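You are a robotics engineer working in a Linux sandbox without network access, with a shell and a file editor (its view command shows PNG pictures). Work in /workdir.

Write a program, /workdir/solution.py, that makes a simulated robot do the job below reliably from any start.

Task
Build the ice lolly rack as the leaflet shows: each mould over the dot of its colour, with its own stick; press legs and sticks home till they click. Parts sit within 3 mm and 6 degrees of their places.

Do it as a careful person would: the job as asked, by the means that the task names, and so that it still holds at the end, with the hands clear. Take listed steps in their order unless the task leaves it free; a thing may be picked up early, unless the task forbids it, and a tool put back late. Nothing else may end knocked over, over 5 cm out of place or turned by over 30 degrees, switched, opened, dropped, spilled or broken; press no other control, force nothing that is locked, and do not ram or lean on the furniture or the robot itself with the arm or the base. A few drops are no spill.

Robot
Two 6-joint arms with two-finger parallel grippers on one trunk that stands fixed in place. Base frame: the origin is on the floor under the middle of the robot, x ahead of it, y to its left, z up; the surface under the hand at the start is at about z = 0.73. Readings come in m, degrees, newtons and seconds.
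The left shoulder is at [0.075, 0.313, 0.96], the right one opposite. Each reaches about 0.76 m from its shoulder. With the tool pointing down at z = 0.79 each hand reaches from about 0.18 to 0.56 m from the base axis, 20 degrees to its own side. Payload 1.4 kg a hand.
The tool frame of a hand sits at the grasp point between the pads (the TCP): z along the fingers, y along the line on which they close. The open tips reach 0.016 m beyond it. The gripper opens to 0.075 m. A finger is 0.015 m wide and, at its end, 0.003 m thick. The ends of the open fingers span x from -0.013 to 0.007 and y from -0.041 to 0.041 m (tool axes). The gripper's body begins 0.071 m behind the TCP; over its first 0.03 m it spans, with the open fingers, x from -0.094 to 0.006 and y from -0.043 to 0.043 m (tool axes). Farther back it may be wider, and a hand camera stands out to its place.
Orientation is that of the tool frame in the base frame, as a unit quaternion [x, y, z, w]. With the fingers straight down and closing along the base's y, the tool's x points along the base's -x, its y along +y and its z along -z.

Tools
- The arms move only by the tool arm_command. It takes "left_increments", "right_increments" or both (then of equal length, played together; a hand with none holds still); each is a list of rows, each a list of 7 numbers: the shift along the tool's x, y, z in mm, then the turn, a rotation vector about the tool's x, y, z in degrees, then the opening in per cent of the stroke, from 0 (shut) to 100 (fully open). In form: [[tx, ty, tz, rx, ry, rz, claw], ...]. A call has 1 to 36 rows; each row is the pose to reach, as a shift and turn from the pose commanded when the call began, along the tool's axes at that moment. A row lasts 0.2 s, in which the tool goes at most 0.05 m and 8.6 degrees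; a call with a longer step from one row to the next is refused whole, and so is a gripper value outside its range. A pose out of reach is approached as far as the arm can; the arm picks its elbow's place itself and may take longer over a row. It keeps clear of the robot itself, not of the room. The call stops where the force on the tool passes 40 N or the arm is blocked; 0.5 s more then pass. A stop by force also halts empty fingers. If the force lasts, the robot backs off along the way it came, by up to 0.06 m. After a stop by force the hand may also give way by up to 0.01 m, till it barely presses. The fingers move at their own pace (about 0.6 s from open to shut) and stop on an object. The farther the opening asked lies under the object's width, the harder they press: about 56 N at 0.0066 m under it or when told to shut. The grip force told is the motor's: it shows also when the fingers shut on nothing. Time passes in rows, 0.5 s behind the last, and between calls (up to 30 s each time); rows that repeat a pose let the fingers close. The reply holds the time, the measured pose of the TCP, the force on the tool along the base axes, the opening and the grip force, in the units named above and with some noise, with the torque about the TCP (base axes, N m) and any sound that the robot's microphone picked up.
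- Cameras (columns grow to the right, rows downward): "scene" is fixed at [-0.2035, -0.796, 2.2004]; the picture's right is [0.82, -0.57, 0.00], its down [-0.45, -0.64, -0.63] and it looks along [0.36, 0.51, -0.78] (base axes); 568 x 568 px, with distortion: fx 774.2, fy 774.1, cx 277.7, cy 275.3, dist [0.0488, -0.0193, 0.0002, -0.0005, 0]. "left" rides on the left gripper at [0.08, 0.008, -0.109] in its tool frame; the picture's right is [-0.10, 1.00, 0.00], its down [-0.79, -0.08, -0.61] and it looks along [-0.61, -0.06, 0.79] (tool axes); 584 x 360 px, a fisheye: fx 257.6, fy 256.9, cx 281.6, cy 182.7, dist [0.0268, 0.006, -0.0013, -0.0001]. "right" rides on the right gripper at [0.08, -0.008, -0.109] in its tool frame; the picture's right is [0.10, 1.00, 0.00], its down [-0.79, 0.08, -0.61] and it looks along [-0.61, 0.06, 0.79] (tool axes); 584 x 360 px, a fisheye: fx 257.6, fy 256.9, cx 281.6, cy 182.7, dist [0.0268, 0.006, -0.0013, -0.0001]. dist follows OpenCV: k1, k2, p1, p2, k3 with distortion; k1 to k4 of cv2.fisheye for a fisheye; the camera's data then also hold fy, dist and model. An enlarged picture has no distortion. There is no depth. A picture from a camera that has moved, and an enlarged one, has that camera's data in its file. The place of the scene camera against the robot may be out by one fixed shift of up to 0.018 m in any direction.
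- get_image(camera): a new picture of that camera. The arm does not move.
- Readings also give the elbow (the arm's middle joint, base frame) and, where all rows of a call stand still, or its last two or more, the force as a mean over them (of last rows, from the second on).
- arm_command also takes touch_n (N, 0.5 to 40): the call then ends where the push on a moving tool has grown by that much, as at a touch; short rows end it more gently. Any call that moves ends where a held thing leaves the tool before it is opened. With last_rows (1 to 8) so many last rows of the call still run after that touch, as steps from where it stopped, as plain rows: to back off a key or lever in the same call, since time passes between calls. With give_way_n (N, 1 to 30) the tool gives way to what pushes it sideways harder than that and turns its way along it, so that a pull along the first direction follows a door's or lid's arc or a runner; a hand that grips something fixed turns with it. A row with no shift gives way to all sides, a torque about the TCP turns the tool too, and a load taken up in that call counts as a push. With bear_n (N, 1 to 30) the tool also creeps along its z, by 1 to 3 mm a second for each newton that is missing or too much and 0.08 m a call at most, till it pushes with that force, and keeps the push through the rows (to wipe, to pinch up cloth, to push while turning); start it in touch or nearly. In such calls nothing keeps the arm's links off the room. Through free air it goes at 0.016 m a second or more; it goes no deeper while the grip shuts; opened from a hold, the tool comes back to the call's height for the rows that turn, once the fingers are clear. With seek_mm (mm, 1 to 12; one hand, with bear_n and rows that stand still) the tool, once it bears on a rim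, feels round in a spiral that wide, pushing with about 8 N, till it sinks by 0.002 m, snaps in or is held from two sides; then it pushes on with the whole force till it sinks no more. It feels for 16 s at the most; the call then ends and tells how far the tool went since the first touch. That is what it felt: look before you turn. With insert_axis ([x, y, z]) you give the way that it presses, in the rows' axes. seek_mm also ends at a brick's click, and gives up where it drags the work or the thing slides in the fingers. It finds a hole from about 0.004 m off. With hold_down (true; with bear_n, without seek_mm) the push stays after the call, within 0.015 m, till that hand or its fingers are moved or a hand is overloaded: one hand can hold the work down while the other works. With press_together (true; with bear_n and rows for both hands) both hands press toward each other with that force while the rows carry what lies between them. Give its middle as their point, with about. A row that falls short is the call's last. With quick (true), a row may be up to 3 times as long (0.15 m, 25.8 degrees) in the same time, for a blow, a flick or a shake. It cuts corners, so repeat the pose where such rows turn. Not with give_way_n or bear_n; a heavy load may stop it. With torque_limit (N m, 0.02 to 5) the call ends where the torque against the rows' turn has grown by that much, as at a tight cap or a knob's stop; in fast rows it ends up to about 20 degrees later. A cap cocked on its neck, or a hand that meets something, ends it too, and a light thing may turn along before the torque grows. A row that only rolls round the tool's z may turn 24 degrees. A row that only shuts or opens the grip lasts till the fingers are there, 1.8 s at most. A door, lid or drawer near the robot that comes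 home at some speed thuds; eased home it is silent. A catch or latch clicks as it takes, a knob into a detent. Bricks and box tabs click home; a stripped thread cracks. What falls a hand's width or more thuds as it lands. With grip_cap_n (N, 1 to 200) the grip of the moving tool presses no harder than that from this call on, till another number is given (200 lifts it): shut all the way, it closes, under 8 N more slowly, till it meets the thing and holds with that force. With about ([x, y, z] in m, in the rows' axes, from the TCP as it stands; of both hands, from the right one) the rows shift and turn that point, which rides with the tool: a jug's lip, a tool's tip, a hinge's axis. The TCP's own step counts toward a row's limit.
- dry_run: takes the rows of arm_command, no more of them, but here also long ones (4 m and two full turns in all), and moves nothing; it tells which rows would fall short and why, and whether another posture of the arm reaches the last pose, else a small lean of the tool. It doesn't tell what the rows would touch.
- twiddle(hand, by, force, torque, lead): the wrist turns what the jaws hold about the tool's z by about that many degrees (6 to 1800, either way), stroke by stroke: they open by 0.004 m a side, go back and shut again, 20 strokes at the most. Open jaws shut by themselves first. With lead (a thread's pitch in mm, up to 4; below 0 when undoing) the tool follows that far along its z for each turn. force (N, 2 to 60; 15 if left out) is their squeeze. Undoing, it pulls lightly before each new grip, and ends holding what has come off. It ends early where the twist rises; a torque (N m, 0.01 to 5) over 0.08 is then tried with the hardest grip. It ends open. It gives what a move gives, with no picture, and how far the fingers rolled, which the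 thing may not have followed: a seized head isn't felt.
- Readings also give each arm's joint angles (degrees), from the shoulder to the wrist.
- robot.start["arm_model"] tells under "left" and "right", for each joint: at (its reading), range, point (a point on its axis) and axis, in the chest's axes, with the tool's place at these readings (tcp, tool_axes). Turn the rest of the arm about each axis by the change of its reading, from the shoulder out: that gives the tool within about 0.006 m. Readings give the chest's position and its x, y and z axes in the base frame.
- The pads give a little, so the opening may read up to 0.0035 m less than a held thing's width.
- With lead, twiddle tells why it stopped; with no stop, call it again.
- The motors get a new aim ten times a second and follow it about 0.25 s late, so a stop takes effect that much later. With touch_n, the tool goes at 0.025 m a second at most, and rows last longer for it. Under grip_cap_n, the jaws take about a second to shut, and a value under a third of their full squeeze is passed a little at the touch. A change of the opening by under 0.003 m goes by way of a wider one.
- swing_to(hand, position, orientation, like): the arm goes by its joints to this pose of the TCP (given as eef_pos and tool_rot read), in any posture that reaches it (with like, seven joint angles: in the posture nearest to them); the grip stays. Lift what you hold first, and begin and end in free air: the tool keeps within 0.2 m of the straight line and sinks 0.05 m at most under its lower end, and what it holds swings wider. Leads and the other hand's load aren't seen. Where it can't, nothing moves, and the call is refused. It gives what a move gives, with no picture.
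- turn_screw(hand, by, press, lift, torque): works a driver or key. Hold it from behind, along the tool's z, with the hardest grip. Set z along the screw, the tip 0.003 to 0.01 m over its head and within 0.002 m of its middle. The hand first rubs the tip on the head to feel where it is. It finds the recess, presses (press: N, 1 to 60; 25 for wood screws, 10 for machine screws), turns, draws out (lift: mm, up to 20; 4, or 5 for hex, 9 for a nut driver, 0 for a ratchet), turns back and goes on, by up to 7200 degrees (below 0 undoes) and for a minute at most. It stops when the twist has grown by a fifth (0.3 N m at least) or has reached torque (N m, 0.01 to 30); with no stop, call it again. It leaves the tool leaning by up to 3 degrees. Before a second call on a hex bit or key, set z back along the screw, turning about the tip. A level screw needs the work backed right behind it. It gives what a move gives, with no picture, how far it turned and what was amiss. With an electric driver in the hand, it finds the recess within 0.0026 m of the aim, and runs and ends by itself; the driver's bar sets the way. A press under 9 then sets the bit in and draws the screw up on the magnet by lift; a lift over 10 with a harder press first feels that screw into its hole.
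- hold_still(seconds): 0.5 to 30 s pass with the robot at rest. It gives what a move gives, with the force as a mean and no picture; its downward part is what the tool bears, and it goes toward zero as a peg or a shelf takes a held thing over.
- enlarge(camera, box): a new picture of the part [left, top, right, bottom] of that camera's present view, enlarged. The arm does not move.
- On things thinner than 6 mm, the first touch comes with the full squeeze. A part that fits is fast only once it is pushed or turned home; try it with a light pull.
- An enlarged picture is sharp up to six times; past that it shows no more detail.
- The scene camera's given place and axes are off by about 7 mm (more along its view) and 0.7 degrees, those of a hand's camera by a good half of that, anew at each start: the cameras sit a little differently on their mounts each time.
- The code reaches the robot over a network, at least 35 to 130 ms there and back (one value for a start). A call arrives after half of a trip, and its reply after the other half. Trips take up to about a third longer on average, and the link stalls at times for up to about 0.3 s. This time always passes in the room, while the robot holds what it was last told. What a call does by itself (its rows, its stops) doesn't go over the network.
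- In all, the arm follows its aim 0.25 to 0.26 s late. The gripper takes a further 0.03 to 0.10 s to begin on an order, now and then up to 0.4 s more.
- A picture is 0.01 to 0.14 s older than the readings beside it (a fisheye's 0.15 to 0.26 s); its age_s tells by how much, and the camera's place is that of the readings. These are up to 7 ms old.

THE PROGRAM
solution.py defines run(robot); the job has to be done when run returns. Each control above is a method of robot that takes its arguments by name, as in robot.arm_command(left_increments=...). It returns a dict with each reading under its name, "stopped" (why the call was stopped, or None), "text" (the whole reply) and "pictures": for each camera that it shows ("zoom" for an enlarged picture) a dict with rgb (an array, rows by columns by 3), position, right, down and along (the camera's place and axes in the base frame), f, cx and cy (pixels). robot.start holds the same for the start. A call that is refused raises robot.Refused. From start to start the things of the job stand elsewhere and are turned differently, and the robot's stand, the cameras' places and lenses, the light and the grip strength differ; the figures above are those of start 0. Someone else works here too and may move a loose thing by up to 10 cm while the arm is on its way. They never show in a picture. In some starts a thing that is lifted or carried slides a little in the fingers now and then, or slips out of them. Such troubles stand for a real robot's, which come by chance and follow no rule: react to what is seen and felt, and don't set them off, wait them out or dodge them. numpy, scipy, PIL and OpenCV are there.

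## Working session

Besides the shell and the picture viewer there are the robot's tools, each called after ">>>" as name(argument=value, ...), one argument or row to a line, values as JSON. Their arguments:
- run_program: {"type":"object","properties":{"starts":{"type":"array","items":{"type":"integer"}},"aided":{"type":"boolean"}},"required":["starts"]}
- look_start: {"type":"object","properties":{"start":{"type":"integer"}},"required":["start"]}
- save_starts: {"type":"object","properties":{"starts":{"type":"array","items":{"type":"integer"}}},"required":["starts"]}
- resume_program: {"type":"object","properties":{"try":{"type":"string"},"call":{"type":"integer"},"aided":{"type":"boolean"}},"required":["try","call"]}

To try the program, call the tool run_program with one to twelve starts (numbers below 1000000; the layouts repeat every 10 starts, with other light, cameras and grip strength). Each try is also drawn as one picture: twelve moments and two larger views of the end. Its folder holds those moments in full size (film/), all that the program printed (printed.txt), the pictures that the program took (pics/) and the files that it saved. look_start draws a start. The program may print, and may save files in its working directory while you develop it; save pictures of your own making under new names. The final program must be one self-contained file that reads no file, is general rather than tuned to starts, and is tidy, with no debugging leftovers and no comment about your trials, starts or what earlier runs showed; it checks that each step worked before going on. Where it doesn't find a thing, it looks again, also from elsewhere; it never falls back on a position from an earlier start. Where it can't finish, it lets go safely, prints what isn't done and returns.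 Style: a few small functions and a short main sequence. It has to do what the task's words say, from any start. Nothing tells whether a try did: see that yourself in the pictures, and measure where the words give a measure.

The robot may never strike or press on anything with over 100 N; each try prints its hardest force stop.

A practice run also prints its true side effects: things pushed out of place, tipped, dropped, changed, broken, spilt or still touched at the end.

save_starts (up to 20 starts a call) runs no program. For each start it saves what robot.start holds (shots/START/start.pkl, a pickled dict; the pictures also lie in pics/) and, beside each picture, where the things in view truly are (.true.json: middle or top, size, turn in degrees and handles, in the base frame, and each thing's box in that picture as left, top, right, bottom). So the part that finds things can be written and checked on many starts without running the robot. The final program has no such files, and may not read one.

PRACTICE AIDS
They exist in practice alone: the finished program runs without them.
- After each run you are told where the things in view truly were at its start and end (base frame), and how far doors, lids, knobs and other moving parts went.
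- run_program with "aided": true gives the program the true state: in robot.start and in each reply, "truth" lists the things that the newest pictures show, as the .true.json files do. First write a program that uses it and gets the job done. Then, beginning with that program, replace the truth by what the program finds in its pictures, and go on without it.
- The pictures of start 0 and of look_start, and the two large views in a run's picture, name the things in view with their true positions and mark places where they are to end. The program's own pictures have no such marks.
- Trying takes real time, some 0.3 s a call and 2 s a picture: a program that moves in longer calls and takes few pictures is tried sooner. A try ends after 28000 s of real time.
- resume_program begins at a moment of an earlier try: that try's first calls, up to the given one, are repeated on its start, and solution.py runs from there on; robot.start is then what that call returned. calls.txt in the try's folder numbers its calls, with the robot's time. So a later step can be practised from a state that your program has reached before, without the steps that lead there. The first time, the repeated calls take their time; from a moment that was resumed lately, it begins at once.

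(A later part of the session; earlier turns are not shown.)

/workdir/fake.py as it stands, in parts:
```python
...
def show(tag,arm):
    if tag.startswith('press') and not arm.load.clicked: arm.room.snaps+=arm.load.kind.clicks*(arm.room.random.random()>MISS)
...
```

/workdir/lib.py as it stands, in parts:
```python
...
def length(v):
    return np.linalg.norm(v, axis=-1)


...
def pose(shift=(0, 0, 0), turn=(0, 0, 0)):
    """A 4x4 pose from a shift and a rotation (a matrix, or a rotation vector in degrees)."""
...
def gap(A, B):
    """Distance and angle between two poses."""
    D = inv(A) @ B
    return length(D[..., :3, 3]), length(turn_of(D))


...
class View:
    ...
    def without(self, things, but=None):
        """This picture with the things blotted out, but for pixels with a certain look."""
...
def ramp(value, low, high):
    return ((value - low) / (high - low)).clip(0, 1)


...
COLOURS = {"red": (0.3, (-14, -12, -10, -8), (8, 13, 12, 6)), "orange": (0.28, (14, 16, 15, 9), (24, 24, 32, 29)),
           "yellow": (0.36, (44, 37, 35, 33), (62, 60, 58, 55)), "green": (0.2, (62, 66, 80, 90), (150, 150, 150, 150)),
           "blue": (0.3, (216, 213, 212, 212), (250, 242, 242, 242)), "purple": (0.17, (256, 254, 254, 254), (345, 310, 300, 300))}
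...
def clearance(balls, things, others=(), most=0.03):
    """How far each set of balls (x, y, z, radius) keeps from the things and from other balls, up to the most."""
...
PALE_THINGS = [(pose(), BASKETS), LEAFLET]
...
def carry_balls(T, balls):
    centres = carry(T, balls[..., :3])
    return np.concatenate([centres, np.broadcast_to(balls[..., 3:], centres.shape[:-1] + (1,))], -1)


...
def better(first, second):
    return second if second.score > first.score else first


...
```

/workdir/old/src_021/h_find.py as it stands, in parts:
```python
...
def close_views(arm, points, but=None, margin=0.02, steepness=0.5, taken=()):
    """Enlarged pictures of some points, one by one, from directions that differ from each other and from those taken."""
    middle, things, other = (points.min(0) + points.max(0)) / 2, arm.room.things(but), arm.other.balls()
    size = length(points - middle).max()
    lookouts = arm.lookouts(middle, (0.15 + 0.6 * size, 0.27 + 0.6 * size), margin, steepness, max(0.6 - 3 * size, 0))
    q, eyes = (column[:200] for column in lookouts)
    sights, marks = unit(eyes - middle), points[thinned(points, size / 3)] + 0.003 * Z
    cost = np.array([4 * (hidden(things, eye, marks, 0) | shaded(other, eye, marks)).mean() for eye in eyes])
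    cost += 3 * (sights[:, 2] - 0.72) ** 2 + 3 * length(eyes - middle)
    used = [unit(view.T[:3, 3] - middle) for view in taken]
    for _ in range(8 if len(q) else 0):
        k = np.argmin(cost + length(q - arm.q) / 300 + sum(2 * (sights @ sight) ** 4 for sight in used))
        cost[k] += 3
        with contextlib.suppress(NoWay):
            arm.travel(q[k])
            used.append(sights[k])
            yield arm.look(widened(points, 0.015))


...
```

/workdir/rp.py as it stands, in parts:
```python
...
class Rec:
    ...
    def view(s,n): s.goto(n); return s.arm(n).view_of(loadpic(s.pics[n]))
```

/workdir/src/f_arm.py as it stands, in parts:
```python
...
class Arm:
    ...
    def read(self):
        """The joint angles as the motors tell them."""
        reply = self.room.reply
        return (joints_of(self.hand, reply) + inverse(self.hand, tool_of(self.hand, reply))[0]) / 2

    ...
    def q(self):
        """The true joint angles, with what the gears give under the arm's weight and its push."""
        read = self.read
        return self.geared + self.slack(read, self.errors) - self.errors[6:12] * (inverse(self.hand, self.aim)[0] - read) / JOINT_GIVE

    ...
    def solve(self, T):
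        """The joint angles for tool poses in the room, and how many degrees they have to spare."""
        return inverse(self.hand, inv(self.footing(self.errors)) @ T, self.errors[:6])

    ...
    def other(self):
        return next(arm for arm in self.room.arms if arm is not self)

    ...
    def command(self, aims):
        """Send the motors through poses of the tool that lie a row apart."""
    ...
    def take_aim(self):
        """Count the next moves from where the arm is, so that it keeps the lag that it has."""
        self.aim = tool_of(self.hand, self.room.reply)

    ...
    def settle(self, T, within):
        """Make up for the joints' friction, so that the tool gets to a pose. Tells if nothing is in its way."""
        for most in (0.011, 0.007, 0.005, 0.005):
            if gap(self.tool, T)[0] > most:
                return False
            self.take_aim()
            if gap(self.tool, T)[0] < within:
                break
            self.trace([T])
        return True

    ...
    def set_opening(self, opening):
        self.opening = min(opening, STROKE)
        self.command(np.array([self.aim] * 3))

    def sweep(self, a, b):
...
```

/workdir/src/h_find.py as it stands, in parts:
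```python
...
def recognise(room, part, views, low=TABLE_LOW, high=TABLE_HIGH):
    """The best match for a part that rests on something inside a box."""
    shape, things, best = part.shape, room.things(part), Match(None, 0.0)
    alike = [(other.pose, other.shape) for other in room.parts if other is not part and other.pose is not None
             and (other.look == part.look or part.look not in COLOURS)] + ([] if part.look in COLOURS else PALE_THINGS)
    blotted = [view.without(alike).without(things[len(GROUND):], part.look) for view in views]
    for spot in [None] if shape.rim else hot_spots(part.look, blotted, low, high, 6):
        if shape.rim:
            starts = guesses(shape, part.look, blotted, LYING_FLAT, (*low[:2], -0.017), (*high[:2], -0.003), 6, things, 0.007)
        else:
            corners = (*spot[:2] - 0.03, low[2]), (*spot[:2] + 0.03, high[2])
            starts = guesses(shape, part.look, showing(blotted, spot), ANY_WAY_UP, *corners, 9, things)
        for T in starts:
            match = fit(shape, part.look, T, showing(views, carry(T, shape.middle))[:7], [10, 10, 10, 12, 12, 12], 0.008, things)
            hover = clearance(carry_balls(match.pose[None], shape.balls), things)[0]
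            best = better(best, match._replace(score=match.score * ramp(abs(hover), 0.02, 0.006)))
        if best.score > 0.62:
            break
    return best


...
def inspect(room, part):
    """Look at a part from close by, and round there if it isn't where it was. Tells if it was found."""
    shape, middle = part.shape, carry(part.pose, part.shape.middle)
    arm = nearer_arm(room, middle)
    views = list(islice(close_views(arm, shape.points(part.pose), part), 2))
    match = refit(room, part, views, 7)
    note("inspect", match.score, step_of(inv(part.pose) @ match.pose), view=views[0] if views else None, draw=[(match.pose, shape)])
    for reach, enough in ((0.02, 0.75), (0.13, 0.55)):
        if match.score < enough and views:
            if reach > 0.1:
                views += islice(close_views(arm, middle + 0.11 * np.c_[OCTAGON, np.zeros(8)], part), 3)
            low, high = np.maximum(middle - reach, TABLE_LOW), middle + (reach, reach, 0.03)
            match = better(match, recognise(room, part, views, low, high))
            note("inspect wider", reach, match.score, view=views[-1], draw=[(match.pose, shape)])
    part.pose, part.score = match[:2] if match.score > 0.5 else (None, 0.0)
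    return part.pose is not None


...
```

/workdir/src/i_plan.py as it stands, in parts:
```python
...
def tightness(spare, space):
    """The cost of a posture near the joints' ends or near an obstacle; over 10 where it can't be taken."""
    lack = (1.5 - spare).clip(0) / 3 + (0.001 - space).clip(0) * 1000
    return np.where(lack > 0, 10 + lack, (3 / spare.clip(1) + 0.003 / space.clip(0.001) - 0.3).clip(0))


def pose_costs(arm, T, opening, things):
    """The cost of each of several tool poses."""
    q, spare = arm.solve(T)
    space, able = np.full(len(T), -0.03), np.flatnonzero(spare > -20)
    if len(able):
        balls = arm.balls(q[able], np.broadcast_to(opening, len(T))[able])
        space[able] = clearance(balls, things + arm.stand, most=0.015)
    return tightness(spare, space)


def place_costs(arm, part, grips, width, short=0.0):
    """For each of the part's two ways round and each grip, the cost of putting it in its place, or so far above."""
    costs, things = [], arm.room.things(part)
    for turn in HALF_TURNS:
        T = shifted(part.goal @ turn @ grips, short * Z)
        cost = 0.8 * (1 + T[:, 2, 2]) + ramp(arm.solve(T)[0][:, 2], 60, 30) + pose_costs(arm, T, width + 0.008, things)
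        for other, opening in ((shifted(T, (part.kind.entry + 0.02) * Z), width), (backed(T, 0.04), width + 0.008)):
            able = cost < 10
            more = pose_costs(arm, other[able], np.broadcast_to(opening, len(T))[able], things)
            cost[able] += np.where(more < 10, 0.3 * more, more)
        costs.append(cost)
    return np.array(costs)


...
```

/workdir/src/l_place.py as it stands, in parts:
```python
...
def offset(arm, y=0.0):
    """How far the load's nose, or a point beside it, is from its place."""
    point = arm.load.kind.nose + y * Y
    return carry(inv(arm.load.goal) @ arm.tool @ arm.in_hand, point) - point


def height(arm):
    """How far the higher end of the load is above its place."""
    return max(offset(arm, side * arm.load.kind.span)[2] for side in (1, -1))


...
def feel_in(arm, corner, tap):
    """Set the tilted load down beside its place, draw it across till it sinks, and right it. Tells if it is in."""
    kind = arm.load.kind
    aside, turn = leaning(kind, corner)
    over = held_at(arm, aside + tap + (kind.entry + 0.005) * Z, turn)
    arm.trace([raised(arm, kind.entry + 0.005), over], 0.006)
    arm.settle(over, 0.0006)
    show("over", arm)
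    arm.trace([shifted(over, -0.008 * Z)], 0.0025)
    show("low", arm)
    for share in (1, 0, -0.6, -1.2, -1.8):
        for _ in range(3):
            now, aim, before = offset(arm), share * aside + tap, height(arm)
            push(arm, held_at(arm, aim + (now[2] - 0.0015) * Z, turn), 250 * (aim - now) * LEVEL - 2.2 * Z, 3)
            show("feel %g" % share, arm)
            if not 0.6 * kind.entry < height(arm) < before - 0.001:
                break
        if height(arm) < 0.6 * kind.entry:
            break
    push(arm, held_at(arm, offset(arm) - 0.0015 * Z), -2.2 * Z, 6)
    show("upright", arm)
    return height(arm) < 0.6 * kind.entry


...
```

```bash
cd /workdir; python3 - <<'E'
def sub(p,*pairs):
    s=open(p).read()
    for a,b in zip(pairs[::2],pairs[1::2]):
        assert s.count(a)==1,(p,a,s.count(a)); s=s.replace(a,b)
    open(p,'w').write(s)
open('edit.py','w').write('''def sub(p,*pairs):
    p='/workdir/src/'+p+'.py'; s=open(p).read()
    for a,b in zip(pairs[::2],pairs[1::2]):
        assert s.count(a)==1,(p,a,s.count(a)); s=s.replace(a,b)
    open(p,'w').write(s)
''')
sub('src/f_arm.py','''        for most in (0.011, 0.007, 0.005, 0.005):
            if gap(self.tool, T)[0] > most:
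                return False
            self.take_aim()
            if gap(self.tool, T)[0] < within:
                break
''','''        behind = np.zeros(3)
        for _ in range(4):
            miss = (T - self.tool)[:3, 3]
            behind += miss
            if length(behind) > 0.02:
                return False
            self.take_aim()
            if length(miss) < within:
                break
''','''        self.command(np.array([self.aim] * 3))
''','''        with contextlib.suppress(NoWay):
            self.command(np.array([self.aim] * 3))
''')
sub('src/i_plan.py','''    return tightness(spare, space)
''','''    return tightness(spare, space) + ramp(q[:, 2], 60, 30)
''',''' + ramp(arm.solve(T)[0][:, 2], 60, 30) + pose_costs''',''' + pose_costs''')
sub('src/h_find.py','''            hover = clearance(carry_balls(match.pose[None], shape.balls), things)[0]
            best = better(best, match._replace(score=match.score * ramp(abs(hover), 0.02, 0.006)))
''','''            hover, mistakable = (clearance(carry_balls(match.pose[None], shape.balls), near)[0] for near in (things, pale))
            best = better(best, match._replace(score=match.score * ramp(abs(hover), 0.02, 0.006) * ramp(mistakable, -0.02, 0.02)))
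''','''    alike = [(other.pose, other.shape) for other in room.parts if other is not part and other.pose is not None
             and (other.look == part.look or part.look not in COLOURS)] + ([] if part.look in COLOURS else PALE_THINGS)
    blotted = [view.without(alike).without''','''    pale = [] if part.look in COLOURS else PALE_THINGS
    alike = [(other.pose, other.shape) for other in room.parts
             if other is not part and other.pose is not None and (pale or other.look == part.look)]
    blotted = [view.without(alike + pale).without''',
'''match[:2] if match.score > 0.5 else (None, 0.0)''','''match[:2] if match.score > (0.5 if part.look in COLOURS else 0.66) else (None, 0.0)''',
'''(0.13, 0.55))''','''(0.13, 0.66))''')
sub('src/l_place.py','''    for share in (1, 0, -0.6, -1.2, -1.8):
        for _ in range(3):
            now, aim, before = offset(arm), share * aside + tap, height(arm)
''','''    across = [share * aside for share in (1, 0, -0.6, -1.2, -1.8)]
    along = [y * Y for y in (0.0025, 0.005, 0, -0.0025, -0.005) if kind.span]
    for aim in tap + np.array(across + along):
        for _ in range(3):
            now, before = offset(arm), height(arm)
''','''show("feel %g" % share, arm)''','''show("feel %s" % (aim * 1e3)[:2], arm)''')
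E
./build.sh exp/devlog.py exp/b70.py; sed -i 's/70\*60/85*60/' exp/b70.py;  ./build.sh exp/devlog.py exp/b70.py; export OMP_NUM_THREADS=1; (python3 fake.py 1 > v/f_a.txt 2>&1 &); python3 fake.py 4 | grep -v "try\|own" | cut -c1-150; sleep 20; grep -v "try\|own" v/f_a.txt | cut -c1-110; sed -n 1,40p dev.py
```

```text
LAYOUT 4
#1 t0 c0 ===== pan 0
#42 t57 c3 ===== leg 0
#84 t118 c7 ===== leg 0
#129 t193 c11 ===== plate 0
#170 t251 c14 ===== red mould 0
#205 t308 c17 ===== orange mould 0
#240 t361 c20 ===== yellow mould 0
#276 t414 c22 ===== green mould 0
#312 t467 c25 ===== blue mould 0
#349 t523 c28 ===== purple mould 0
#388 t588 c31 ===== red stick 0
#444 t674 c47 ===== orange stick 0
#500 t760 c55 ===== yellow stick 0
#554 t838 c63 ===== green stick 0
#608 t922 c73 ===== blue stick 0
#665 t1011 c81 ===== purple stick 0
END 4 [] calls 745 pics 136 t 1143 cpu 91
LAYOUT 1
#1 t0 c0 ===== pan 0
#41 t56 c3 ===== leg 0
#83 t118 c7 ===== leg 0
#128 t191 c21 ===== plate 0
#169 t252 c24 ===== red mould 0
#206 t311 c28 ===== orange mould 0
#240 t359 c31 ===== yellow mould 0
#276 t414 c34 ===== green mould 0
#312 t467 c37 ===== blue mould 0
neither hand can get at the blue mould.
#323 t485 c39 TROUBLE neither hand can get at the blue mould
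#323 t485 c39 ===== purple mould 0
#355 t529 c41 ===== blue mould 1
#407 t605 c51 ===== red stick 0
#465 t700 c61 ===== orange stick 0
neither hand can get at the orange stick.
#475 t720 c63 TROUBLE neither hand can get at the orange stick
#475 t720 c63 ===== yellow stick 0
#529 t802 c71 ===== green stick 0
#590 t906 c87 ===== blue stick 0
#629 t972 c89 ===== purple stick 0
#685 t1061 c97 ===== orange stick 1
from lib import *
import json, pickle, glob, os, sys
from PIL import Image
np.set_printoptions(precision=2,suppress=True,linewidth=170)
def loadpic(p):
    d=json.load(open(p[:-4]+'.json')); d['rgb']=np.array(Image.open(p).convert('RGB')); return d
def save(p,a): Image.fromarray(np.ascontiguousarray(a).astype(np.uint8)).save(p)
def rect(v,O,u,w,ur,wr,s=4,grid=10):
    """plane O + a*u + b*w ; a to the right, b up; ranges in mm"""
    a=np.arange(ur[0]*s,ur[1]*s)/s; b=np.arange(wr[1]*s,wr[0]*s,-1)/s
    P=np.array(O)+a[None,:,None]*np.array(u)/1e3+b[:,None,None]*np.array(w)/1e3
    px=v.pixels(P).astype(np.float32); im=cv2.remap(v.rgb,px[...,0],px[...,1],cv2.INTER_CUBIC)
    if grid:
        o=im.copy()
        for g in range(-1000,1000,grid):
            x=int((g-ur[0])*s); y=int((wr[1]-g)*s)
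            cv2.line(o,(x,0),(x,9999),(0,0,255),1); cv2.line(o,(0,y),(9999,y),(0,0,255),1)
        im=cv2.addWeighted(im,.78,o,.22,0)
        for g in range(-1000,1000,grid*2):
            x=int((g-ur[0])*s); y=int((wr[1]-g)*s)
            cv2.putText(im,str(g),(x+1,10),0,.35,(255,0,0)); cv2.putText(im,str(g),(1,y-1),0,.35,(255,0,0))
    return im
def tile(ims,cols):
    h=max(i.shape[0] for i in ims); w=max(i.shape[1] for i in ims); rows=-(-len(ims)//cols)
    o=np.zeros((h*rows,w*cols,3),np.uint8)
    for k,i in enumerate(ims): o[k//cols*h:k//cols*h+i.shape[0],k%cols*w:k%cols*w+i.shape[1]]=i
    return o
def draw(v,items,scale=1,col=(255,0,255)):
    im=cv2.resize(v.rgb,None,fx=scale,fy=scale,interpolation=cv2.INTER_CUBIC)
    for T,shape in items:
        _,px,n,_=outline(v,shape,T)
        for p in (px+.5)*scale-.5: cv2.circle(im,tuple(np.rint(p*16).astype(int)),12,col,-1,cv2.LINE_AA,4)
    return im
class FakeRobot:
    Refused=RuntimeError
    def __init__(self,start): self.start=start
def mkview(d):
    v=View.__new__(View); v.__dict__.update(d); v.maps={}
    if v.smooth is None: v.smooth=cv2.GaussianBlur(v.rgb.astype(np.float32),(0,0),.8); v.depth=v.depth.astype(np.float32)
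    return v
```

```bash
cd /workdir; cp -r src old/src_023
```

```text
(no output)
```

>>> run_program(
  starts=[50,51,52,53,54,55,56,57,58,59,61,68],
  aided=true,
)

```text
start 50: the program ran to its end; ended at 2633 s after 1493 calls; force stops 0; side effects: none; picture: runs/023_start50/film.png
truly, at the start (base frame, m): drip pan middle [0.37, -0.21, 0.752], turned -90.0 degrees; rack plate middle [0.33, 0.09, 0.756], turned -90.0 degrees; lolly mould middle [0.63, 0.425, 0.77], turned 13.0 degrees; lolly mould middle [0.45, 0.513, 0.781], turned 88.0 degrees; lolly mould middle [0.443, 0.341, 0.781], turned -97.0 degrees; lolly mould middle [0.49, 0.411, 0.781], turned -44.0 degrees; lolly mould middle [0.563, 0.191, 0.781], turned 98.0 degrees; lolly mould middle [0.502, 0.282, 0.781], turned 176.0 degrees; rack leg middle [0.375, 0.425, 0.791], turned -90.0 degrees; rack leg middle [0.375, 0.345, 0.791], turned -90.0 degrees; lolly stick middle [0.471, -0.215, 0.758], turned 31.0 degrees; lolly stick middle [0.652, -0.137, 0.745], turned 97.0 degrees; lolly stick middle [0.458, -0.323, 0.753], turned 142.0 degrees; lolly stick middle [0.441, -0.285, 0.754], turned 48.0 degrees; lolly stick middle [0.577, -0.026, 0.758], turned -159.0 degrees; lolly stick middle [0.284, -0.15, 0.76], turned 26.0 degrees
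truly, at the end (base frame, m): drip pan middle [0.455, 0.092, 0.758], turned -90.0 degrees; rack plate middle [0.457, 0.089, 0.833], turned -90.0 degrees; lolly mould middle [0.457, 0.188, 0.812], turned -90.0 degrees; lolly mould middle [0.457, 0.148, 0.812], turned 90.0 degrees; lolly mould middle [0.456, 0.108, 0.812], turned -90.0 degrees; lolly mould middle [0.456, 0.07, 0.812], turned -90.0 degrees; lolly mould middle [0.456, 0.029, 0.812], turned 90.0 degrees; lolly mould middle [0.458, -0.012, 0.812], turned -90.0 degrees; rack leg middle [0.456, 0.227, 0.796], turned 90.0 degrees; rack leg middle [0.456, -0.047, 0.796], turned -90.0 degrees; lolly stick middle [0.457, 0.188, 0.843], turned -90.0 degrees; lolly stick middle [0.458, 0.148, 0.842], turned 91.0 degrees; lolly stick middle [0.455, 0.108, 0.842], turned -89.0 degrees; lolly stick middle [0.456, 0.07, 0.842], turned 90.0 degrees; lolly stick middle [0.456, 0.029, 0.842], turned 90.0 degrees; lolly stick middle [0.458, -0.012, 0.842], turned -89.0 degrees
the orange stick has left the hand.
the yellow stick has slid in the fingers.
the yellow mould does not sit in its place.
the green mould does not sit in its place.
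the left hand is caught on something.
All parts are in place.
2 of the legs and sticks did not click home.

start 51: the program ran to its end; ended at 3106 s after 1791 calls; force stops 0; side effects: none; picture: runs/023_start51/film.png
truly, at the start (base frame, m): drip pan middle [0.404, -0.433, 0.752], turned -110.0 degrees; rack plate middle [0.38, -0.06, 0.756], turned -90.0 degrees; lolly mould middle [0.337, 0.254, 0.781], turned -26.0 degrees; lolly mould middle [0.521, 0.132, 0.781], turned -67.0 degrees; lolly mould middle [0.701, 0.274, 0.77], turned -3.0 degrees; lolly mould middle [0.392, 0.361, 0.781], turned -41.0 degrees; lolly mould middle [0.714, 0.323, 0.743], turned -33.0 degrees; lolly mould middle [0.537, 0.35, 0.781], turned 156.0 degrees; rack leg middle [0.425, 0.275, 0.791], turned -90.0 degrees; rack leg middle [0.425, 0.195, 0.791], turned -90.0 degrees; lolly stick middle [0.615, -0.033, 0.758], turned 176.0 degrees; lolly stick middle [0.683, -0.466, 0.742], turned -172.0 degrees; lolly stick middle [0.603, -0.118, 0.758], turned -98.0 degrees; lolly stick middle [0.473, -0.253, 0.758], turned -164.0 degrees; lolly stick middle [0.678, -0.656, 0.747], turned 146.0 degrees; lolly stick middle [0.568, -0.255, 0.758], turned 158.0 degrees
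truly, at the end (base frame, m): drip pan middle [0.504, -0.059, 0.758], turned 90.0 degrees; rack plate middle [0.505, -0.06, 0.833], turned -90.0 degrees; lolly mould middle [0.506, 0.04, 0.812], turned -90.0 degrees; lolly mould middle [0.504, 0.001, 0.812], turned -90.0 degrees; lolly mould middle [0.506, -0.04, 0.812], turned -90.0 degrees; lolly mould middle [0.506, -0.081, 0.812], turned -90.0 degrees; lolly mould middle [0.505, -0.12, 0.812], turned -90.0 degrees; lolly mould middle [0.506, -0.16, 0.812], turned 90.0 degrees; rack leg middle [0.505, 0.077, 0.796], turned -90.0 degrees; rack leg middle [0.504, -0.197, 0.796], turned -90.0 degrees; lolly stick middle [0.507, 0.04, 0.842], turned 89.0 degrees; lolly stick middle [0.497, 0.006, 0.848], turned 89.0 degrees; lolly stick middle [0.507, -0.04, 0.842], turned 90.0 degrees; lolly stick middle [0.506, -0.081, 0.842], turned 90.0 degrees; lolly stick middle [0.505, -0.12, 0.842], turned -88.0 degrees; lolly stick middle [0.506, -0.16, 0.842], turned 89.0 degrees
neither hand can get at the blue mould.
no finger reaches the spot to press on.
no finger reaches the spot to press on.
the blue mould does not sit in its place.
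the red stick is no longer where it was.
neither hand can get at the orange stick.
the red stick is no longer where it was.
the fingers have missed the orange stick.
the red stick is no longer where it was.
neither hand can get at the orange stick.
the red stick is no longer where it was.
neither hand can get at the orange stick.
neither hand can get at the orange stick.
the orange stick is no longer where it was.
the orange stick does not sit in its place.
the orange stick does not sit in its place.
the orange stick does not sit in its place.
the orange stick is not to be seen.
CRASH

start 52: the program ran to its end; ended at 3000 s after 1776 calls; force stops 0; side effects: none; picture: runs/023_start52/film.png
truly, at the start (base frame, m): drip pan middle [0.394, -0.444, 0.752], turned 100.0 degrees; rack plate middle [0.33, -0.06, 0.756], turned -90.0 degrees; lolly mould middle [0.482, 0.267, 0.781], turned 18.0 degrees; lolly mould middle [0.299, 0.149, 0.781], turned -180.0 degrees; lolly mould middle [0.633, 0.218, 0.77], turned 75.0 degrees; lolly mould middle [0.549, 0.04, 0.781], turned -29.0 degrees; lolly mould middle [0.473, 0.336, 0.781], turned 179.0 degrees; lolly mould middle [0.366, 0.351, 0.781], turned 161.0 degrees; rack leg middle [0.375, 0.275, 0.791], turned -90.0 degrees; rack leg middle [0.375, 0.195, 0.791], turned -90.0 degrees; lolly stick middle [0.482, -0.427, 0.758], turned -54.0 degrees; lolly stick middle [0.477, -0.259, 0.758], turned 18.0 degrees; lolly stick middle [0.606, -0.489, 0.747], turned 108.0 degrees; lolly stick middle [0.647, -0.316, 0.746], turned -85.0 degrees; lolly stick middle [0.369, -0.206, 0.758], turned 139.0 degrees; lolly stick middle [0.602, -0.411, 0.76], turned -175.0 degrees
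truly, at the end (base frame, m): drip pan middle [0.454, -0.059, 0.758], turned -90.0 degrees; rack plate middle [0.455, -0.059, 0.833], turned -90.0 degrees; lolly mould middle [0.454, 0.042, 0.812], turned 90.0 degrees; lolly mould middle [0.455, 0.001, 0.812], turned 90.0 degrees; lolly mould middle [0.454, -0.039, 0.812], turned 90.0 degrees; lolly mould middle [0.456, -0.078, 0.812], turned -90.0 degrees; lolly mould middle [0.455, -0.119, 0.812], turned 90.0 degrees; lolly mould middle [0.454, -0.159, 0.812], turned 90.0 degrees; rack leg middle [0.455, 0.077, 0.796], turned -90.0 degrees; rack leg middle [0.455, -0.197, 0.796], turned -90.0 degrees; lolly stick middle [0.453, 0.042, 0.842], turned 90.0 degrees; lolly stick middle [0.455, 0.001, 0.843], turned 90.0 degrees; lolly stick middle [0.453, -0.039, 0.842], turned -89.0 degrees; lolly stick middle [0.455, -0.078, 0.842], turned 90.0 degrees; lolly stick middle [0.455, -0.119, 0.842], turned 92.0 degrees; lolly stick middle [0.453, -0.159, 0.842], turned 89.0 degrees
the orange stick does not sit in its place.
the yellow stick has left the hand.
the green stick does not sit in its place.
the right hand is caught on something.
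the yellow mould does not sit in its place.
the right hand is caught on something.
no finger reaches the spot to press on.
the green stick does not sit in its place.
the green mould does not sit in its place.
Not in place: green mould, orange stick.
2 of the legs and sticks did not click home.

start 53: the program ran to its end; ended at 3076 s after 1822 calls; force stops 0; side effects: none; picture: runs/023_start53/film.png
truly, at the start (base frame, m): drip pan middle [0.305, -0.334, 0.752], turned 85.0 degrees; rack plate middle [0.33, 0.04, 0.756], turned -90.0 degrees; lolly mould middle [0.614, 0.493, 0.775], turned -7.0 degrees; lolly mould middle [0.503, 0.413, 0.754], turned -96.0 degrees; lolly mould middle [0.599, 0.299, 0.782], turned 13.0 degrees; lolly mould middle [0.393, 0.435, 0.781], turned -53.0 degrees; lolly mould middle [0.55, 0.019, 0.781], turned -70.0 degrees; lolly mould middle [0.46, 0.329, 0.781], turned 137.0 degrees; rack leg middle [0.375, 0.375, 0.791], turned -90.0 degrees; rack leg middle [0.375, 0.295, 0.791], turned -90.0 degrees; lolly stick middle [0.483, -0.285, 0.758], turned -167.0 degrees; lolly stick middle [0.398, -0.144, 0.758], turned -156.0 degrees; lolly stick middle [0.471, -0.437, 0.756], turned -172.0 degrees; lolly stick middle [0.536, -0.089, 0.758], turned 50.0 degrees; lolly stick middle [0.468, -0.169, 0.758], turned -161.0 degrees; lolly stick middle [0.477, -0.358, 0.758], turned 35.0 degrees
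truly, at the end (base frame, m): drip pan middle [0.453, 0.038, 0.758], turned -90.0 degrees; rack plate middle [0.455, 0.04, 0.833], turned -90.0 degrees; lolly mould middle [0.455, 0.1, 0.812], turned -89.0 degrees; lolly mould middle [0.454, 0.061, 0.812], turned -89.0 degrees; lolly mould middle [0.454, 0.021, 0.812], turned -90.0 degrees; lolly mould middle [0.454, -0.019, 0.812], turned -90.0 degrees; lolly mould middle [0.454, -0.059, 0.812], turned 90.0 degrees; rack leg middle [0.454, 0.176, 0.796], turned 90.0 degrees; rack leg middle [0.455, -0.098, 0.796], turned 90.0 degrees; lolly stick middle [0.455, 0.141, 0.842], turned 90.0 degrees; lolly stick middle [0.455, 0.1, 0.843], turned -90.0 degrees; lolly stick middle [0.454, 0.061, 0.843], turned 91.0 degrees; lolly stick middle [0.454, 0.021, 0.842], turned 89.0 degrees; lolly stick middle [0.453, -0.019, 0.842], turned 90.0 degrees; lolly stick middle [0.453, -0.059, 0.842], turned 91.0 degrees; lolly rack foot middle [0.454, 0.039, 0.749], turned -90.0 degrees
the orange mould is caught on something.
the orange stick does not sit in its place.
the left hand is caught on something.
the yellow mould does not sit in its place.
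the orange stick does not sit in its place.
the yellow stick does not sit in its place.
the green mould does not sit in its place.
the right hand is caught on something.
the orange stick is no longer where it was.
the orange stick is no longer where it was.
the orange stick is not to be seen.
CRASH

start 54: the program ran to its end; ended at 2711 s after 1564 calls; force stops 0; side effects: none; picture: runs/023_start54/film.png
truly, at the start (base frame, m): drip pan middle [0.42, -0.31, 0.752], turned -90.0 degrees; rack plate middle [0.38, -0.01, 0.756], turned -90.0 degrees; lolly mould middle [0.7, 0.415, 0.77], turned 130.0 degrees; lolly mould middle [0.5, 0.441, 0.776], turned 4.0 degrees; lolly mould middle [0.692, 0.266, 0.77], turned 143.0 degrees; lolly mould middle [0.411, 0.413, 0.781], turned 69.0 degrees; lolly mould middle [0.558, 0.4, 0.782], turned 22.0 degrees; lolly mould middle [0.597, 0.006, 0.781], turned -141.0 degrees; rack leg middle [0.425, 0.325, 0.791], turned -90.0 degrees; rack leg middle [0.425, 0.245, 0.791], turned -90.0 degrees; lolly stick middle [0.499, -0.332, 0.758], turned 146.0 degrees; lolly stick middle [0.601, -0.063, 0.758], turned -154.0 degrees; lolly stick middle [0.516, -0.233, 0.758], turned -18.0 degrees; lolly stick middle [0.684, -0.417, 0.747], turned 94.0 degrees; lolly stick middle [0.594, -0.124, 0.758], turned -151.0 degrees; lolly stick middle [0.521, -0.405, 0.758], turned -150.0 degrees
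truly, at the end (base frame, m): drip pan middle [0.503, -0.009, 0.758], turned -90.0 degrees; rack plate middle [0.505, -0.01, 0.833], turned -90.0 degrees; lolly mould middle [0.506, 0.089, 0.812], turned 90.0 degrees; lolly mould middle [0.505, 0.049, 0.812], turned -90.0 degrees; lolly mould middle [0.506, 0.009, 0.812], turned 91.0 degrees; lolly mould middle [0.506, -0.03, 0.812], turned 90.0 degrees; lolly mould middle [0.506, -0.069, 0.812], turned 90.0 degrees; lolly mould middle [0.505, -0.109, 0.812], turned -90.0 degrees; rack leg middle [0.505, 0.127, 0.796], turned -90.0 degrees; rack leg middle [0.505, -0.147, 0.796], turned -90.0 degrees; lolly stick middle [0.505, 0.089, 0.842], turned 90.0 degrees; lolly stick middle [0.505, 0.049, 0.842], turned 89.0 degrees; lolly stick middle [0.505, 0.009, 0.842], turned -92.0 degrees; lolly stick middle [0.506, -0.03, 0.842], turned -90.0 degrees; lolly stick middle [0.505, -0.069, 0.842], turned -91.0 degrees; lolly stick middle [0.505, -0.109, 0.842], turned -91.0 degrees
All parts are in place.

start 55: the program ran to its end; ended at 1890 s after 1135 calls; force stops 0; side effects: none; picture: runs/023_start55/film.png
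truly, at the start (base frame, m): drip pan middle [0.461, -0.433, 0.752], turned -85.0 degrees; rack plate middle [0.33, -0.01, 0.756], turned -90.0 degrees; lolly mould middle [0.46, 0.188, 0.781], turned -69.0 degrees; lolly mould middle [0.358, 0.29, 0.781], turned -91.0 degrees; lolly mould middle [0.449, 0.315, 0.781], turned -54.0 degrees; lolly mould middle [0.425, 0.438, 0.777], turned -152.0 degrees; lolly mould middle [0.645, 0.298, 0.77], turned 58.0 degrees; lolly mould middle [0.495, 0.384, 0.781], turned 16.0 degrees; rack leg middle [0.375, 0.325, 0.791], turned -90.0 degrees; rack leg middle [0.375, 0.245, 0.791], turned -90.0 degrees; lolly stick middle [0.294, -0.236, 0.758], turned -90.0 degrees; lolly stick middle [0.401, -0.188, 0.758], turned -78.0 degrees; lolly stick middle [0.634, -0.294, 0.742], turned -178.0 degrees; lolly stick middle [0.594, -0.36, 0.758], turned 5.0 degrees; lolly stick middle [0.379, -0.254, 0.758], turned 158.0 degrees; lolly stick middle [0.542, -0.013, 0.753], turned 180.0 degrees
truly, at the end (base frame, m): drip pan middle [0.454, -0.008, 0.758], turned -90.0 degrees; rack plate middle [0.454, -0.008, 0.833], turned -90.0 degrees; lolly mould middle [0.453, 0.091, 0.812], turned -90.0 degrees; lolly mould middle [0.455, 0.051, 0.812], turned -90.0 degrees; lolly mould middle [0.454, 0.011, 0.812], turned -90.0 degrees; lolly mould middle [0.454, -0.027, 0.812], turned 90.0 degrees; lolly mould middle [0.455, -0.068, 0.812], turned 90.0 degrees; lolly mould middle [0.454, -0.109, 0.812], turned 90.0 degrees; rack leg middle [0.455, -0.146, 0.796], turned 90.0 degrees; rack leg middle [0.455, 0.128, 0.796], turned -90.0 degrees; lolly stick middle [0.453, 0.091, 0.842], turned -89.0 degrees; lolly stick middle [0.455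, 0.051, 0.842], turned 91.0 degrees; lolly stick middle [0.454, 0.011, 0.842], turned 90.0 degrees; lolly stick middle [0.453, -0.027, 0.842], turned 88.0 degrees; lolly stick middle [0.454, -0.068, 0.842], turned 91.0 degrees; lolly stick middle [0.454, -0.109, 0.843], turned 90.0 degrees
the green stick is caught on something.
the purple stick is no longer where it was.
All parts are in place.

start 56: the program did not end by itself; ended at 226 s after 147 calls; force stops 0; side effects: none; picture: runs/023_start56/film.png
truly, at the start (base frame, m): drip pan middle [0.32, -0.31, 0.752], turned -90.0 degrees; rack plate middle [0.28, -0.01, 0.756], turned -90.0 degrees; lolly mould middle [0.475, 0.437, 0.77], turned -88.0 degrees; lolly mould middle [0.285, 0.406, 0.781], turned 61.0 degrees; lolly mould middle [0.41, 0.242, 0.781], turned -37.0 degrees; lolly mould middle [0.589, 0.425, 0.77], turned 67.0 degrees; lolly mould middle [0.609, 0.239, 0.743], turned 174.0 degrees; lolly mould middle [0.513, -0.031, 0.781], turned -105.0 degrees; rack leg middle [0.325, 0.325, 0.791], turned -90.0 degrees; rack leg middle [0.325, 0.245, 0.791], turned -90.0 degrees; lolly stick middle [0.481, -0.507, 0.747], turned -124.0 degrees; lolly stick middle [0.441, -0.287, 0.758], turned 99.0 degrees; lolly stick middle [0.252, -0.359, 0.758], turned 96.0 degrees; lolly stick middle [0.545, -0.374, 0.758], turned -28.0 degrees; lolly stick middle [0.417, -0.206, 0.757], turned -129.0 degrees; lolly stick middle [0.433, -0.368, 0.758], turned 29.0 degrees
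truly, at the end (base frame, m): drip pan middle [0.32, -0.31, 0.752], turned -90.0 degrees; rack plate middle [0.28, -0.01, 0.756], turned -90.0 degrees; lolly mould middle [0.475, 0.437, 0.77], turned -88.0 degrees; lolly mould middle [0.285, 0.406, 0.781], turned 61.0 degrees; lolly mould middle [0.41, 0.242, 0.781], turned -37.0 degrees; lolly mould middle [0.589, 0.425, 0.77], turned 67.0 degrees; lolly mould middle [0.609, 0.239, 0.743], turned 174.0 degrees; lolly mould middle [0.513, -0.031, 0.781], turned -105.0 degrees; rack leg middle [0.325, 0.325, 0.791], turned -90.0 degrees; rack leg middle [0.325, 0.245, 0.791], turned -90.0 degrees; lolly stick middle [0.481, -0.507, 0.747], turned -124.0 degrees; lolly stick middle [0.441, -0.287, 0.758], turned 99.0 degrees; lolly stick middle [0.252, -0.359, 0.758], turned 96.0 degrees; lolly stick middle [0.545, -0.374, 0.758], turned -28.0 degrees; lolly stick middle [0.417, -0.206, 0.757], turned -129.0 degrees; lolly stick middle [0.433, -0.368, 0.758], turned 29.0 degrees

start 57: the program ran to its end; ended at 2746 s after 1619 calls; force stops 0; side effects: none; picture: runs/023_start57/film.png
truly, at the start (base frame, m): drip pan middle [0.376, -0.415, 0.752], turned 85.0 degrees; rack plate middle [0.28, -0.01, 0.756], turned -90.0 degrees; lolly mould middle [0.299, 0.206, 0.781], turned 94.0 degrees; lolly mould middle [0.584, 0.318, 0.77], turned 89.0 degrees; lolly mould middle [0.525, -0.129, 0.781], turned 139.0 degrees; lolly mould middle [0.25, 0.317, 0.781], turned 132.0 degrees; lolly mould middle [0.392, 0.39, 0.781], turned 38.0 degrees; lolly mould middle [0.511, 0.014, 0.781], turned 26.0 degrees; rack leg middle [0.325, 0.325, 0.791], turned -90.0 degrees; rack leg middle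 [0.325, 0.245, 0.791], turned -90.0 degrees; lolly stick middle [0.556, -0.507, 0.747], turned 50.0 degrees; lolly stick middle [0.297, -0.284, 0.758], turned 174.0 degrees; lolly stick middle [0.25, -0.364, 0.758], turned 92.0 degrees; lolly stick middle [0.399, -0.247, 0.758], turned -141.0 degrees; lolly stick middle [0.459, -0.265, 0.758], turned 59.0 degrees; lolly stick middle [0.569, -0.394, 0.752], turned 179.0 degrees
truly, at the end (base frame, m): drip pan middle [0.403, -0.011, 0.758], turned -90.0 degrees; rack plate middle [0.404, -0.011, 0.833], turned -90.0 degrees; lolly mould middle [0.405, 0.089, 0.812], turned 90.0 degrees; lolly mould middle [0.405, 0.049, 0.812], turned 90.0 degrees; lolly mould middle [0.405, 0.008, 0.812], turned 90.0 degrees; lolly mould middle [0.403, -0.032, 0.812], turned -90.0 degrees; lolly mould middle [0.404, -0.072, 0.812], turned 90.0 degrees; lolly mould middle [0.405, -0.112, 0.812], turned 91.0 degrees; rack leg middle [0.404, 0.127, 0.796], turned -90.0 degrees; rack leg middle [0.404, -0.147, 0.796], turned -90.0 degrees; lolly stick middle [0.406, 0.089, 0.842], turned -90.0 degrees; lolly stick middle [0.405, 0.049, 0.842], turned 90.0 degrees; lolly stick middle [0.406, 0.008, 0.842], turned -90.0 degrees; lolly stick middle [0.404, -0.032, 0.842], turned -91.0 degrees; lolly stick middle [0.404, -0.072, 0.842], turned 90.0 degrees; lolly stick middle [0.405, -0.112, 0.842], turned 90.0 degrees
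the plate has left the hand.
the green mould has slid in the fingers.
the blue mould does not sit in its place.
the purple mould does not sit in its place.
the yellow mould does not sit in its place.
the red stick does not sit in its place.
the orange stick does not sit in its place.
the yellow stick does not sit in its place.
the green mould does not sit in its place.
Not in place: yellow mould, green mould, red stick, orange stick, yellow stick.
2 of the legs and sticks did not click home.

start 58: the program ran to its end; ended at 3024 s after 1709 calls; force stops 0; side effects: none; picture: runs/023_start58/film.png
truly, at the start (base frame, m): drip pan middle [0.423, -0.466, 0.752], turned -70.0 degrees; rack plate middle [0.38, -0.06, 0.756], turned -90.0 degrees; lolly mould middle [0.68, 0.236, 0.77], turned -38.0 degrees; lolly mould middle [0.74, 0.398, 0.743], turned 14.0 degrees; lolly mould middle [0.38, 0.139, 0.781], turned -120.0 degrees; lolly mould middle [0.466, 0.336, 0.781], turned -112.0 degrees; lolly mould middle [0.532, 0.256, 0.781], turned 1.0 degrees; lolly mould middle [0.605, 0.326, 0.784], turned -146.0 degrees; rack leg middle [0.425, 0.275, 0.791], turned -90.0 degrees; rack leg middle [0.425, 0.195, 0.791], turned -90.0 degrees; lolly stick middle [0.591, -0.016, 0.758], turned 45.0 degrees; lolly stick middle [0.546, -0.539, 0.747], turned -66.0 degrees; lolly stick middle [0.348, -0.221, 0.759], turned 28.0 degrees; lolly stick middle [0.535, -0.389, 0.758], turned 168.0 degrees; lolly stick middle [0.624, -0.059, 0.758], turned -85.0 degrees; lolly stick middle [0.548, -0.473, 0.75], turned 90.0 degrees
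truly, at the end (base frame, m): drip pan middle [0.503, -0.06, 0.758], turned 90.0 degrees; rack plate middle [0.504, -0.059, 0.833], turned -90.0 degrees; lolly mould middle [0.503, 0.039, 0.812], turned -90.0 degrees; lolly mould middle [0.503, -0.001, 0.812], turned -90.0 degrees; lolly mould middle [0.505, -0.04, 0.812], turned -89.0 degrees; lolly mould middle [0.504, -0.078, 0.812], turned -90.0 degrees; lolly mould middle [0.504, -0.121, 0.812], turned 90.0 degrees; lolly mould middle [0.504, -0.161, 0.812], turned 90.0 degrees; rack leg middle [0.505, -0.197, 0.796], turned -90.0 degrees; rack leg middle [0.503, 0.077, 0.796], turned -90.0 degrees; lolly stick middle [0.503, 0.039, 0.842], turned 89.0 degrees; lolly stick middle [0.503, -0.001, 0.842], turned -90.0 degrees; lolly stick middle [0.504, -0.04, 0.842], turned 91.0 degrees; lolly stick middle [0.504, -0.078, 0.842], turned -89.0 degrees; lolly stick middle [0.504, -0.121, 0.842], turned 89.0 degrees; lolly stick middle [0.504, -0.161, 0.842], turned 90.0 degrees
the plate has left the hand.
neither hand can get at the orange mould.
neither hand can get at the orange mould.
neither hand can get at the orange mould.
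the left arm falls short.
the green stick does not sit in its place.
neither hand can get at the blue stick.
the fingers have missed the blue stick.
the fingers have missed the blue stick.
the blue mould does not sit in its place.
CRASH

start 59: the program ran to its end; ended at 2520 s after 1437 calls; force stops 1, the hardest at 40 N; side effects: none; picture: runs/023_start59/film.png
truly, at the start (base frame, m): drip pan middle [0.237, -0.392, 0.752], turned -90.0 degrees; rack plate middle [0.23, -0.06, 0.756], turned -90.0 degrees; lolly mould middle [0.401, 0.353, 0.781], turned 35.0 degrees; lolly mould middle [0.389, 0.191, 0.781], turned 46.0 degrees; lolly mould middle [0.502, 0.365, 0.782], turned 48.0 degrees; lolly mould middle [0.311, 0.131, 0.781], turned 169.0 degrees; lolly mould middle [0.526, 0.199, 0.77], turned -159.0 degrees; lolly mould middle [0.326, 0.354, 0.781], turned 147.0 degrees; rack leg middle [0.275, 0.275, 0.791], turned -90.0 degrees; rack leg middle [0.275, 0.195, 0.791], turned -90.0 degrees; lolly stick middle [0.445, 0.0, 0.758], turned 49.0 degrees; lolly stick middle [0.54, -0.41, 0.743], turned 150.0 degrees; lolly stick middle [0.451, -0.175, 0.758], turned 147.0 degrees; lolly stick middle [0.446, -0.383, 0.758], turned -9.0 degrees; lolly stick middle [0.302, -0.276, 0.758], turned -63.0 degrees; lolly stick middle [0.363, -0.449, 0.758], turned -33.0 degrees
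truly, at the end (base frame, m): drip pan middle [0.335, -0.059, 0.758], turned 87.0 degrees; rack plate middle [0.335, -0.058, 0.833], turned -93.0 degrees; lolly mould middle [0.339, 0.043, 0.812], turned 87.0 degrees; lolly mould middle [0.337, 0.004, 0.812], turned 87.0 degrees; lolly mould middle [0.335, -0.036, 0.812], turned 87.0 degrees; lolly mould middle [0.333, -0.076, 0.812], turned 87.0 degrees; lolly mould middle [0.332, -0.116, 0.812], turned 87.0 degrees; lolly mould middle [0.33, -0.156, 0.812], turned -93.0 degrees; rack leg middle [0.342, 0.078, 0.796], turned -93.0 degrees; rack leg middle [0.329, -0.195, 0.796], turned -93.0 degrees; lolly stick middle [0.339, 0.043, 0.842], turned -94.0 degrees; lolly stick middle [0.337, 0.004, 0.842], turned -92.0 degrees; lolly stick middle [0.334, -0.036, 0.842], turned -93.0 degrees; lolly stick middle [0.333, -0.076, 0.842], turned 89.0 degrees; lolly stick middle [0.332, -0.116, 0.842], turned 89.0 degrees; lolly stick middle [0.329, -0.156, 0.842], turned 89.0 degrees
the yellow stick does not sit in its place.
the right arm was stopped: stopped in row 12 (right hand): the force on the tool passed its limit at 40 N (the readings are from after the stop); the commanded pose is now the measured one.
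the right arm finds no free way.
the right hand is caught on something.
Not in place: yellow stick.
2 of the legs and sticks did not click home.

start 61: the program did not end by itself; ended at 205 s after 146 calls; force stops 0; side effects: none; picture: runs/023_start61/film.png
truly, at the start (base frame, m): drip pan middle [0.404, -0.433, 0.752], turned -110.0 degrees; rack plate middle [0.38, -0.06, 0.756], turned -90.0 degrees; lolly mould middle [0.337, 0.254, 0.781], turned -26.0 degrees; lolly mould middle [0.521, 0.132, 0.781], turned -67.0 degrees; lolly mould middle [0.701, 0.274, 0.77], turned -3.0 degrees; lolly mould middle [0.392, 0.361, 0.781], turned -41.0 degrees; lolly mould middle [0.714, 0.323, 0.743], turned -33.0 degrees; lolly mould middle [0.537, 0.35, 0.781], turned 156.0 degrees; rack leg middle [0.425, 0.275, 0.791], turned -90.0 degrees; rack leg middle [0.425, 0.195, 0.791], turned -90.0 degrees; lolly stick middle [0.615, -0.033, 0.758], turned 176.0 degrees; lolly stick middle [0.683, -0.466, 0.742], turned -172.0 degrees; lolly stick middle [0.603, -0.118, 0.758], turned -98.0 degrees; lolly stick middle [0.473, -0.253, 0.758], turned -164.0 degrees; lolly stick middle [0.678, -0.656, 0.747], turned 146.0 degrees; lolly stick middle [0.568, -0.255, 0.758], turned 158.0 degrees
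truly, at the end (base frame, m): drip pan middle [0.404, -0.433, 0.752], turned -110.0 degrees; rack plate middle [0.38, -0.06, 0.756], turned -90.0 degrees; lolly mould middle [0.337, 0.254, 0.781], turned -26.0 degrees; lolly mould middle [0.521, 0.132, 0.781], turned -67.0 degrees; lolly mould middle [0.701, 0.274, 0.77], turned -3.0 degrees; lolly mould middle [0.392, 0.361, 0.781], turned -41.0 degrees; lolly mould middle [0.714, 0.323, 0.743], turned -33.0 degrees; lolly mould middle [0.537, 0.35, 0.781], turned 156.0 degrees; rack leg middle [0.425, 0.275, 0.791], turned -90.0 degrees; rack leg middle [0.425, 0.195, 0.791], turned -90.0 degrees; lolly stick middle [0.615, -0.033, 0.758], turned 176.0 degrees; lolly stick middle [0.683, -0.466, 0.742], turned -172.0 degrees; lolly stick middle [0.603, -0.118, 0.758], turned -98.0 degrees; lolly stick middle [0.473, -0.253, 0.758], turned -164.0 degrees; lolly stick middle [0.678, -0.656, 0.747], turned 146.0 degrees; lolly stick middle [0.568, -0.255, 0.758], turned 158.0 degrees

start 68: the program did not end by itself; ended at 194 s after 143 calls; force stops 0; side effects: none; picture: runs/023_start68/film.png
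truly, at the start (base frame, m): drip pan middle [0.423, -0.466, 0.752], turned -70.0 degrees; rack plate middle [0.38, -0.06, 0.756], turned -90.0 degrees; lolly mould middle [0.68, 0.236, 0.77], turned -38.0 degrees; lolly mould middle [0.74, 0.398, 0.743], turned 14.0 degrees; lolly mould middle [0.38, 0.139, 0.781], turned -120.0 degrees; lolly mould middle [0.466, 0.336, 0.781], turned -112.0 degrees; lolly mould middle [0.532, 0.256, 0.781], turned 1.0 degrees; lolly mould middle [0.605, 0.326, 0.784], turned -146.0 degrees; rack leg middle [0.425, 0.275, 0.791], turned -90.0 degrees; rack leg middle [0.425, 0.195, 0.791], turned -90.0 degrees; lolly stick middle [0.591, -0.016, 0.758], turned 45.0 degrees; lolly stick middle [0.546, -0.539, 0.747], turned -66.0 degrees; lolly stick middle [0.348, -0.221, 0.759], turned 28.0 degrees; lolly stick middle [0.535, -0.389, 0.758], turned 168.0 degrees; lolly stick middle [0.624, -0.059, 0.758], turned -85.0 degrees; lolly stick middle [0.548, -0.473, 0.75], turned 90.0 degrees
truly, at the end (base frame, m): drip pan middle [0.423, -0.466, 0.752], turned -70.0 degrees; rack plate middle [0.38, -0.06, 0.756], turned -90.0 degrees; lolly mould middle [0.68, 0.236, 0.77], turned -38.0 degrees; lolly mould middle [0.74, 0.398, 0.743], turned 14.0 degrees; lolly mould middle [0.38, 0.139, 0.781], turned -120.0 degrees; lolly mould middle [0.466, 0.336, 0.781], turned -112.0 degrees; lolly mould middle [0.532, 0.256, 0.781], turned 1.0 degrees; lolly mould middle [0.605, 0.326, 0.784], turned -146.0 degrees; rack leg middle [0.425, 0.275, 0.791], turned -90.0 degrees; rack leg middle [0.425, 0.195, 0.791], turned -90.0 degrees; lolly stick middle [0.591, -0.016, 0.758], turned 45.0 degrees; lolly stick middle [0.546, -0.539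, 0.747], turned -66.0 degrees; lolly stick middle [0.348, -0.221, 0.759], turned 28.0 degrees; lolly stick middle [0.535, -0.389, 0.758], turned 168.0 degrees; lolly stick middle [0.624, -0.059, 0.758], turned -85.0 degrees; lolly stick middle [0.548, -0.473, 0.75], turned 90.0 degrees
```

```bash
cd /workdir; ls runs/023_start56 | head -20; tail -3 runs/023_start56/printed.txt; tail -2 runs/023_start56/log.txt | cut -c1-200; tail -2 runs/023_start56/calls.txt | cut -c1-200; cat /sys/fs/cgroup/memory.events /sys/fs/cgroup/memory.peak /sys/fs/cgroup/memory.max 2>/dev/null; dmesg 2>/dev/null | tail -5; free -m; df -h /workdir | tail -1
```

```text
calls.txt
film
film.png
log.txt
pics
printed.txt
replies.txt
solution.py
truth.jsonl
#107 t174 r247 c7 sight right 0.9984 [-0.57 -0.75 -0.33 -0.03  0.32 -0.07] 
#110 t179 r254 c7 sight right 0.9956 [-1.33  0.76 -0.22 -0.06  0.02  0.16] 
146 225.4 s hold_still
147 225.5 s get_image
               total        used        free      shared  buff/cache   available
Mem:            3984         387        3320          13         519        3596
Swap:              0           0           0
/dev/vda        252G  4.9G   77G   6% /
```

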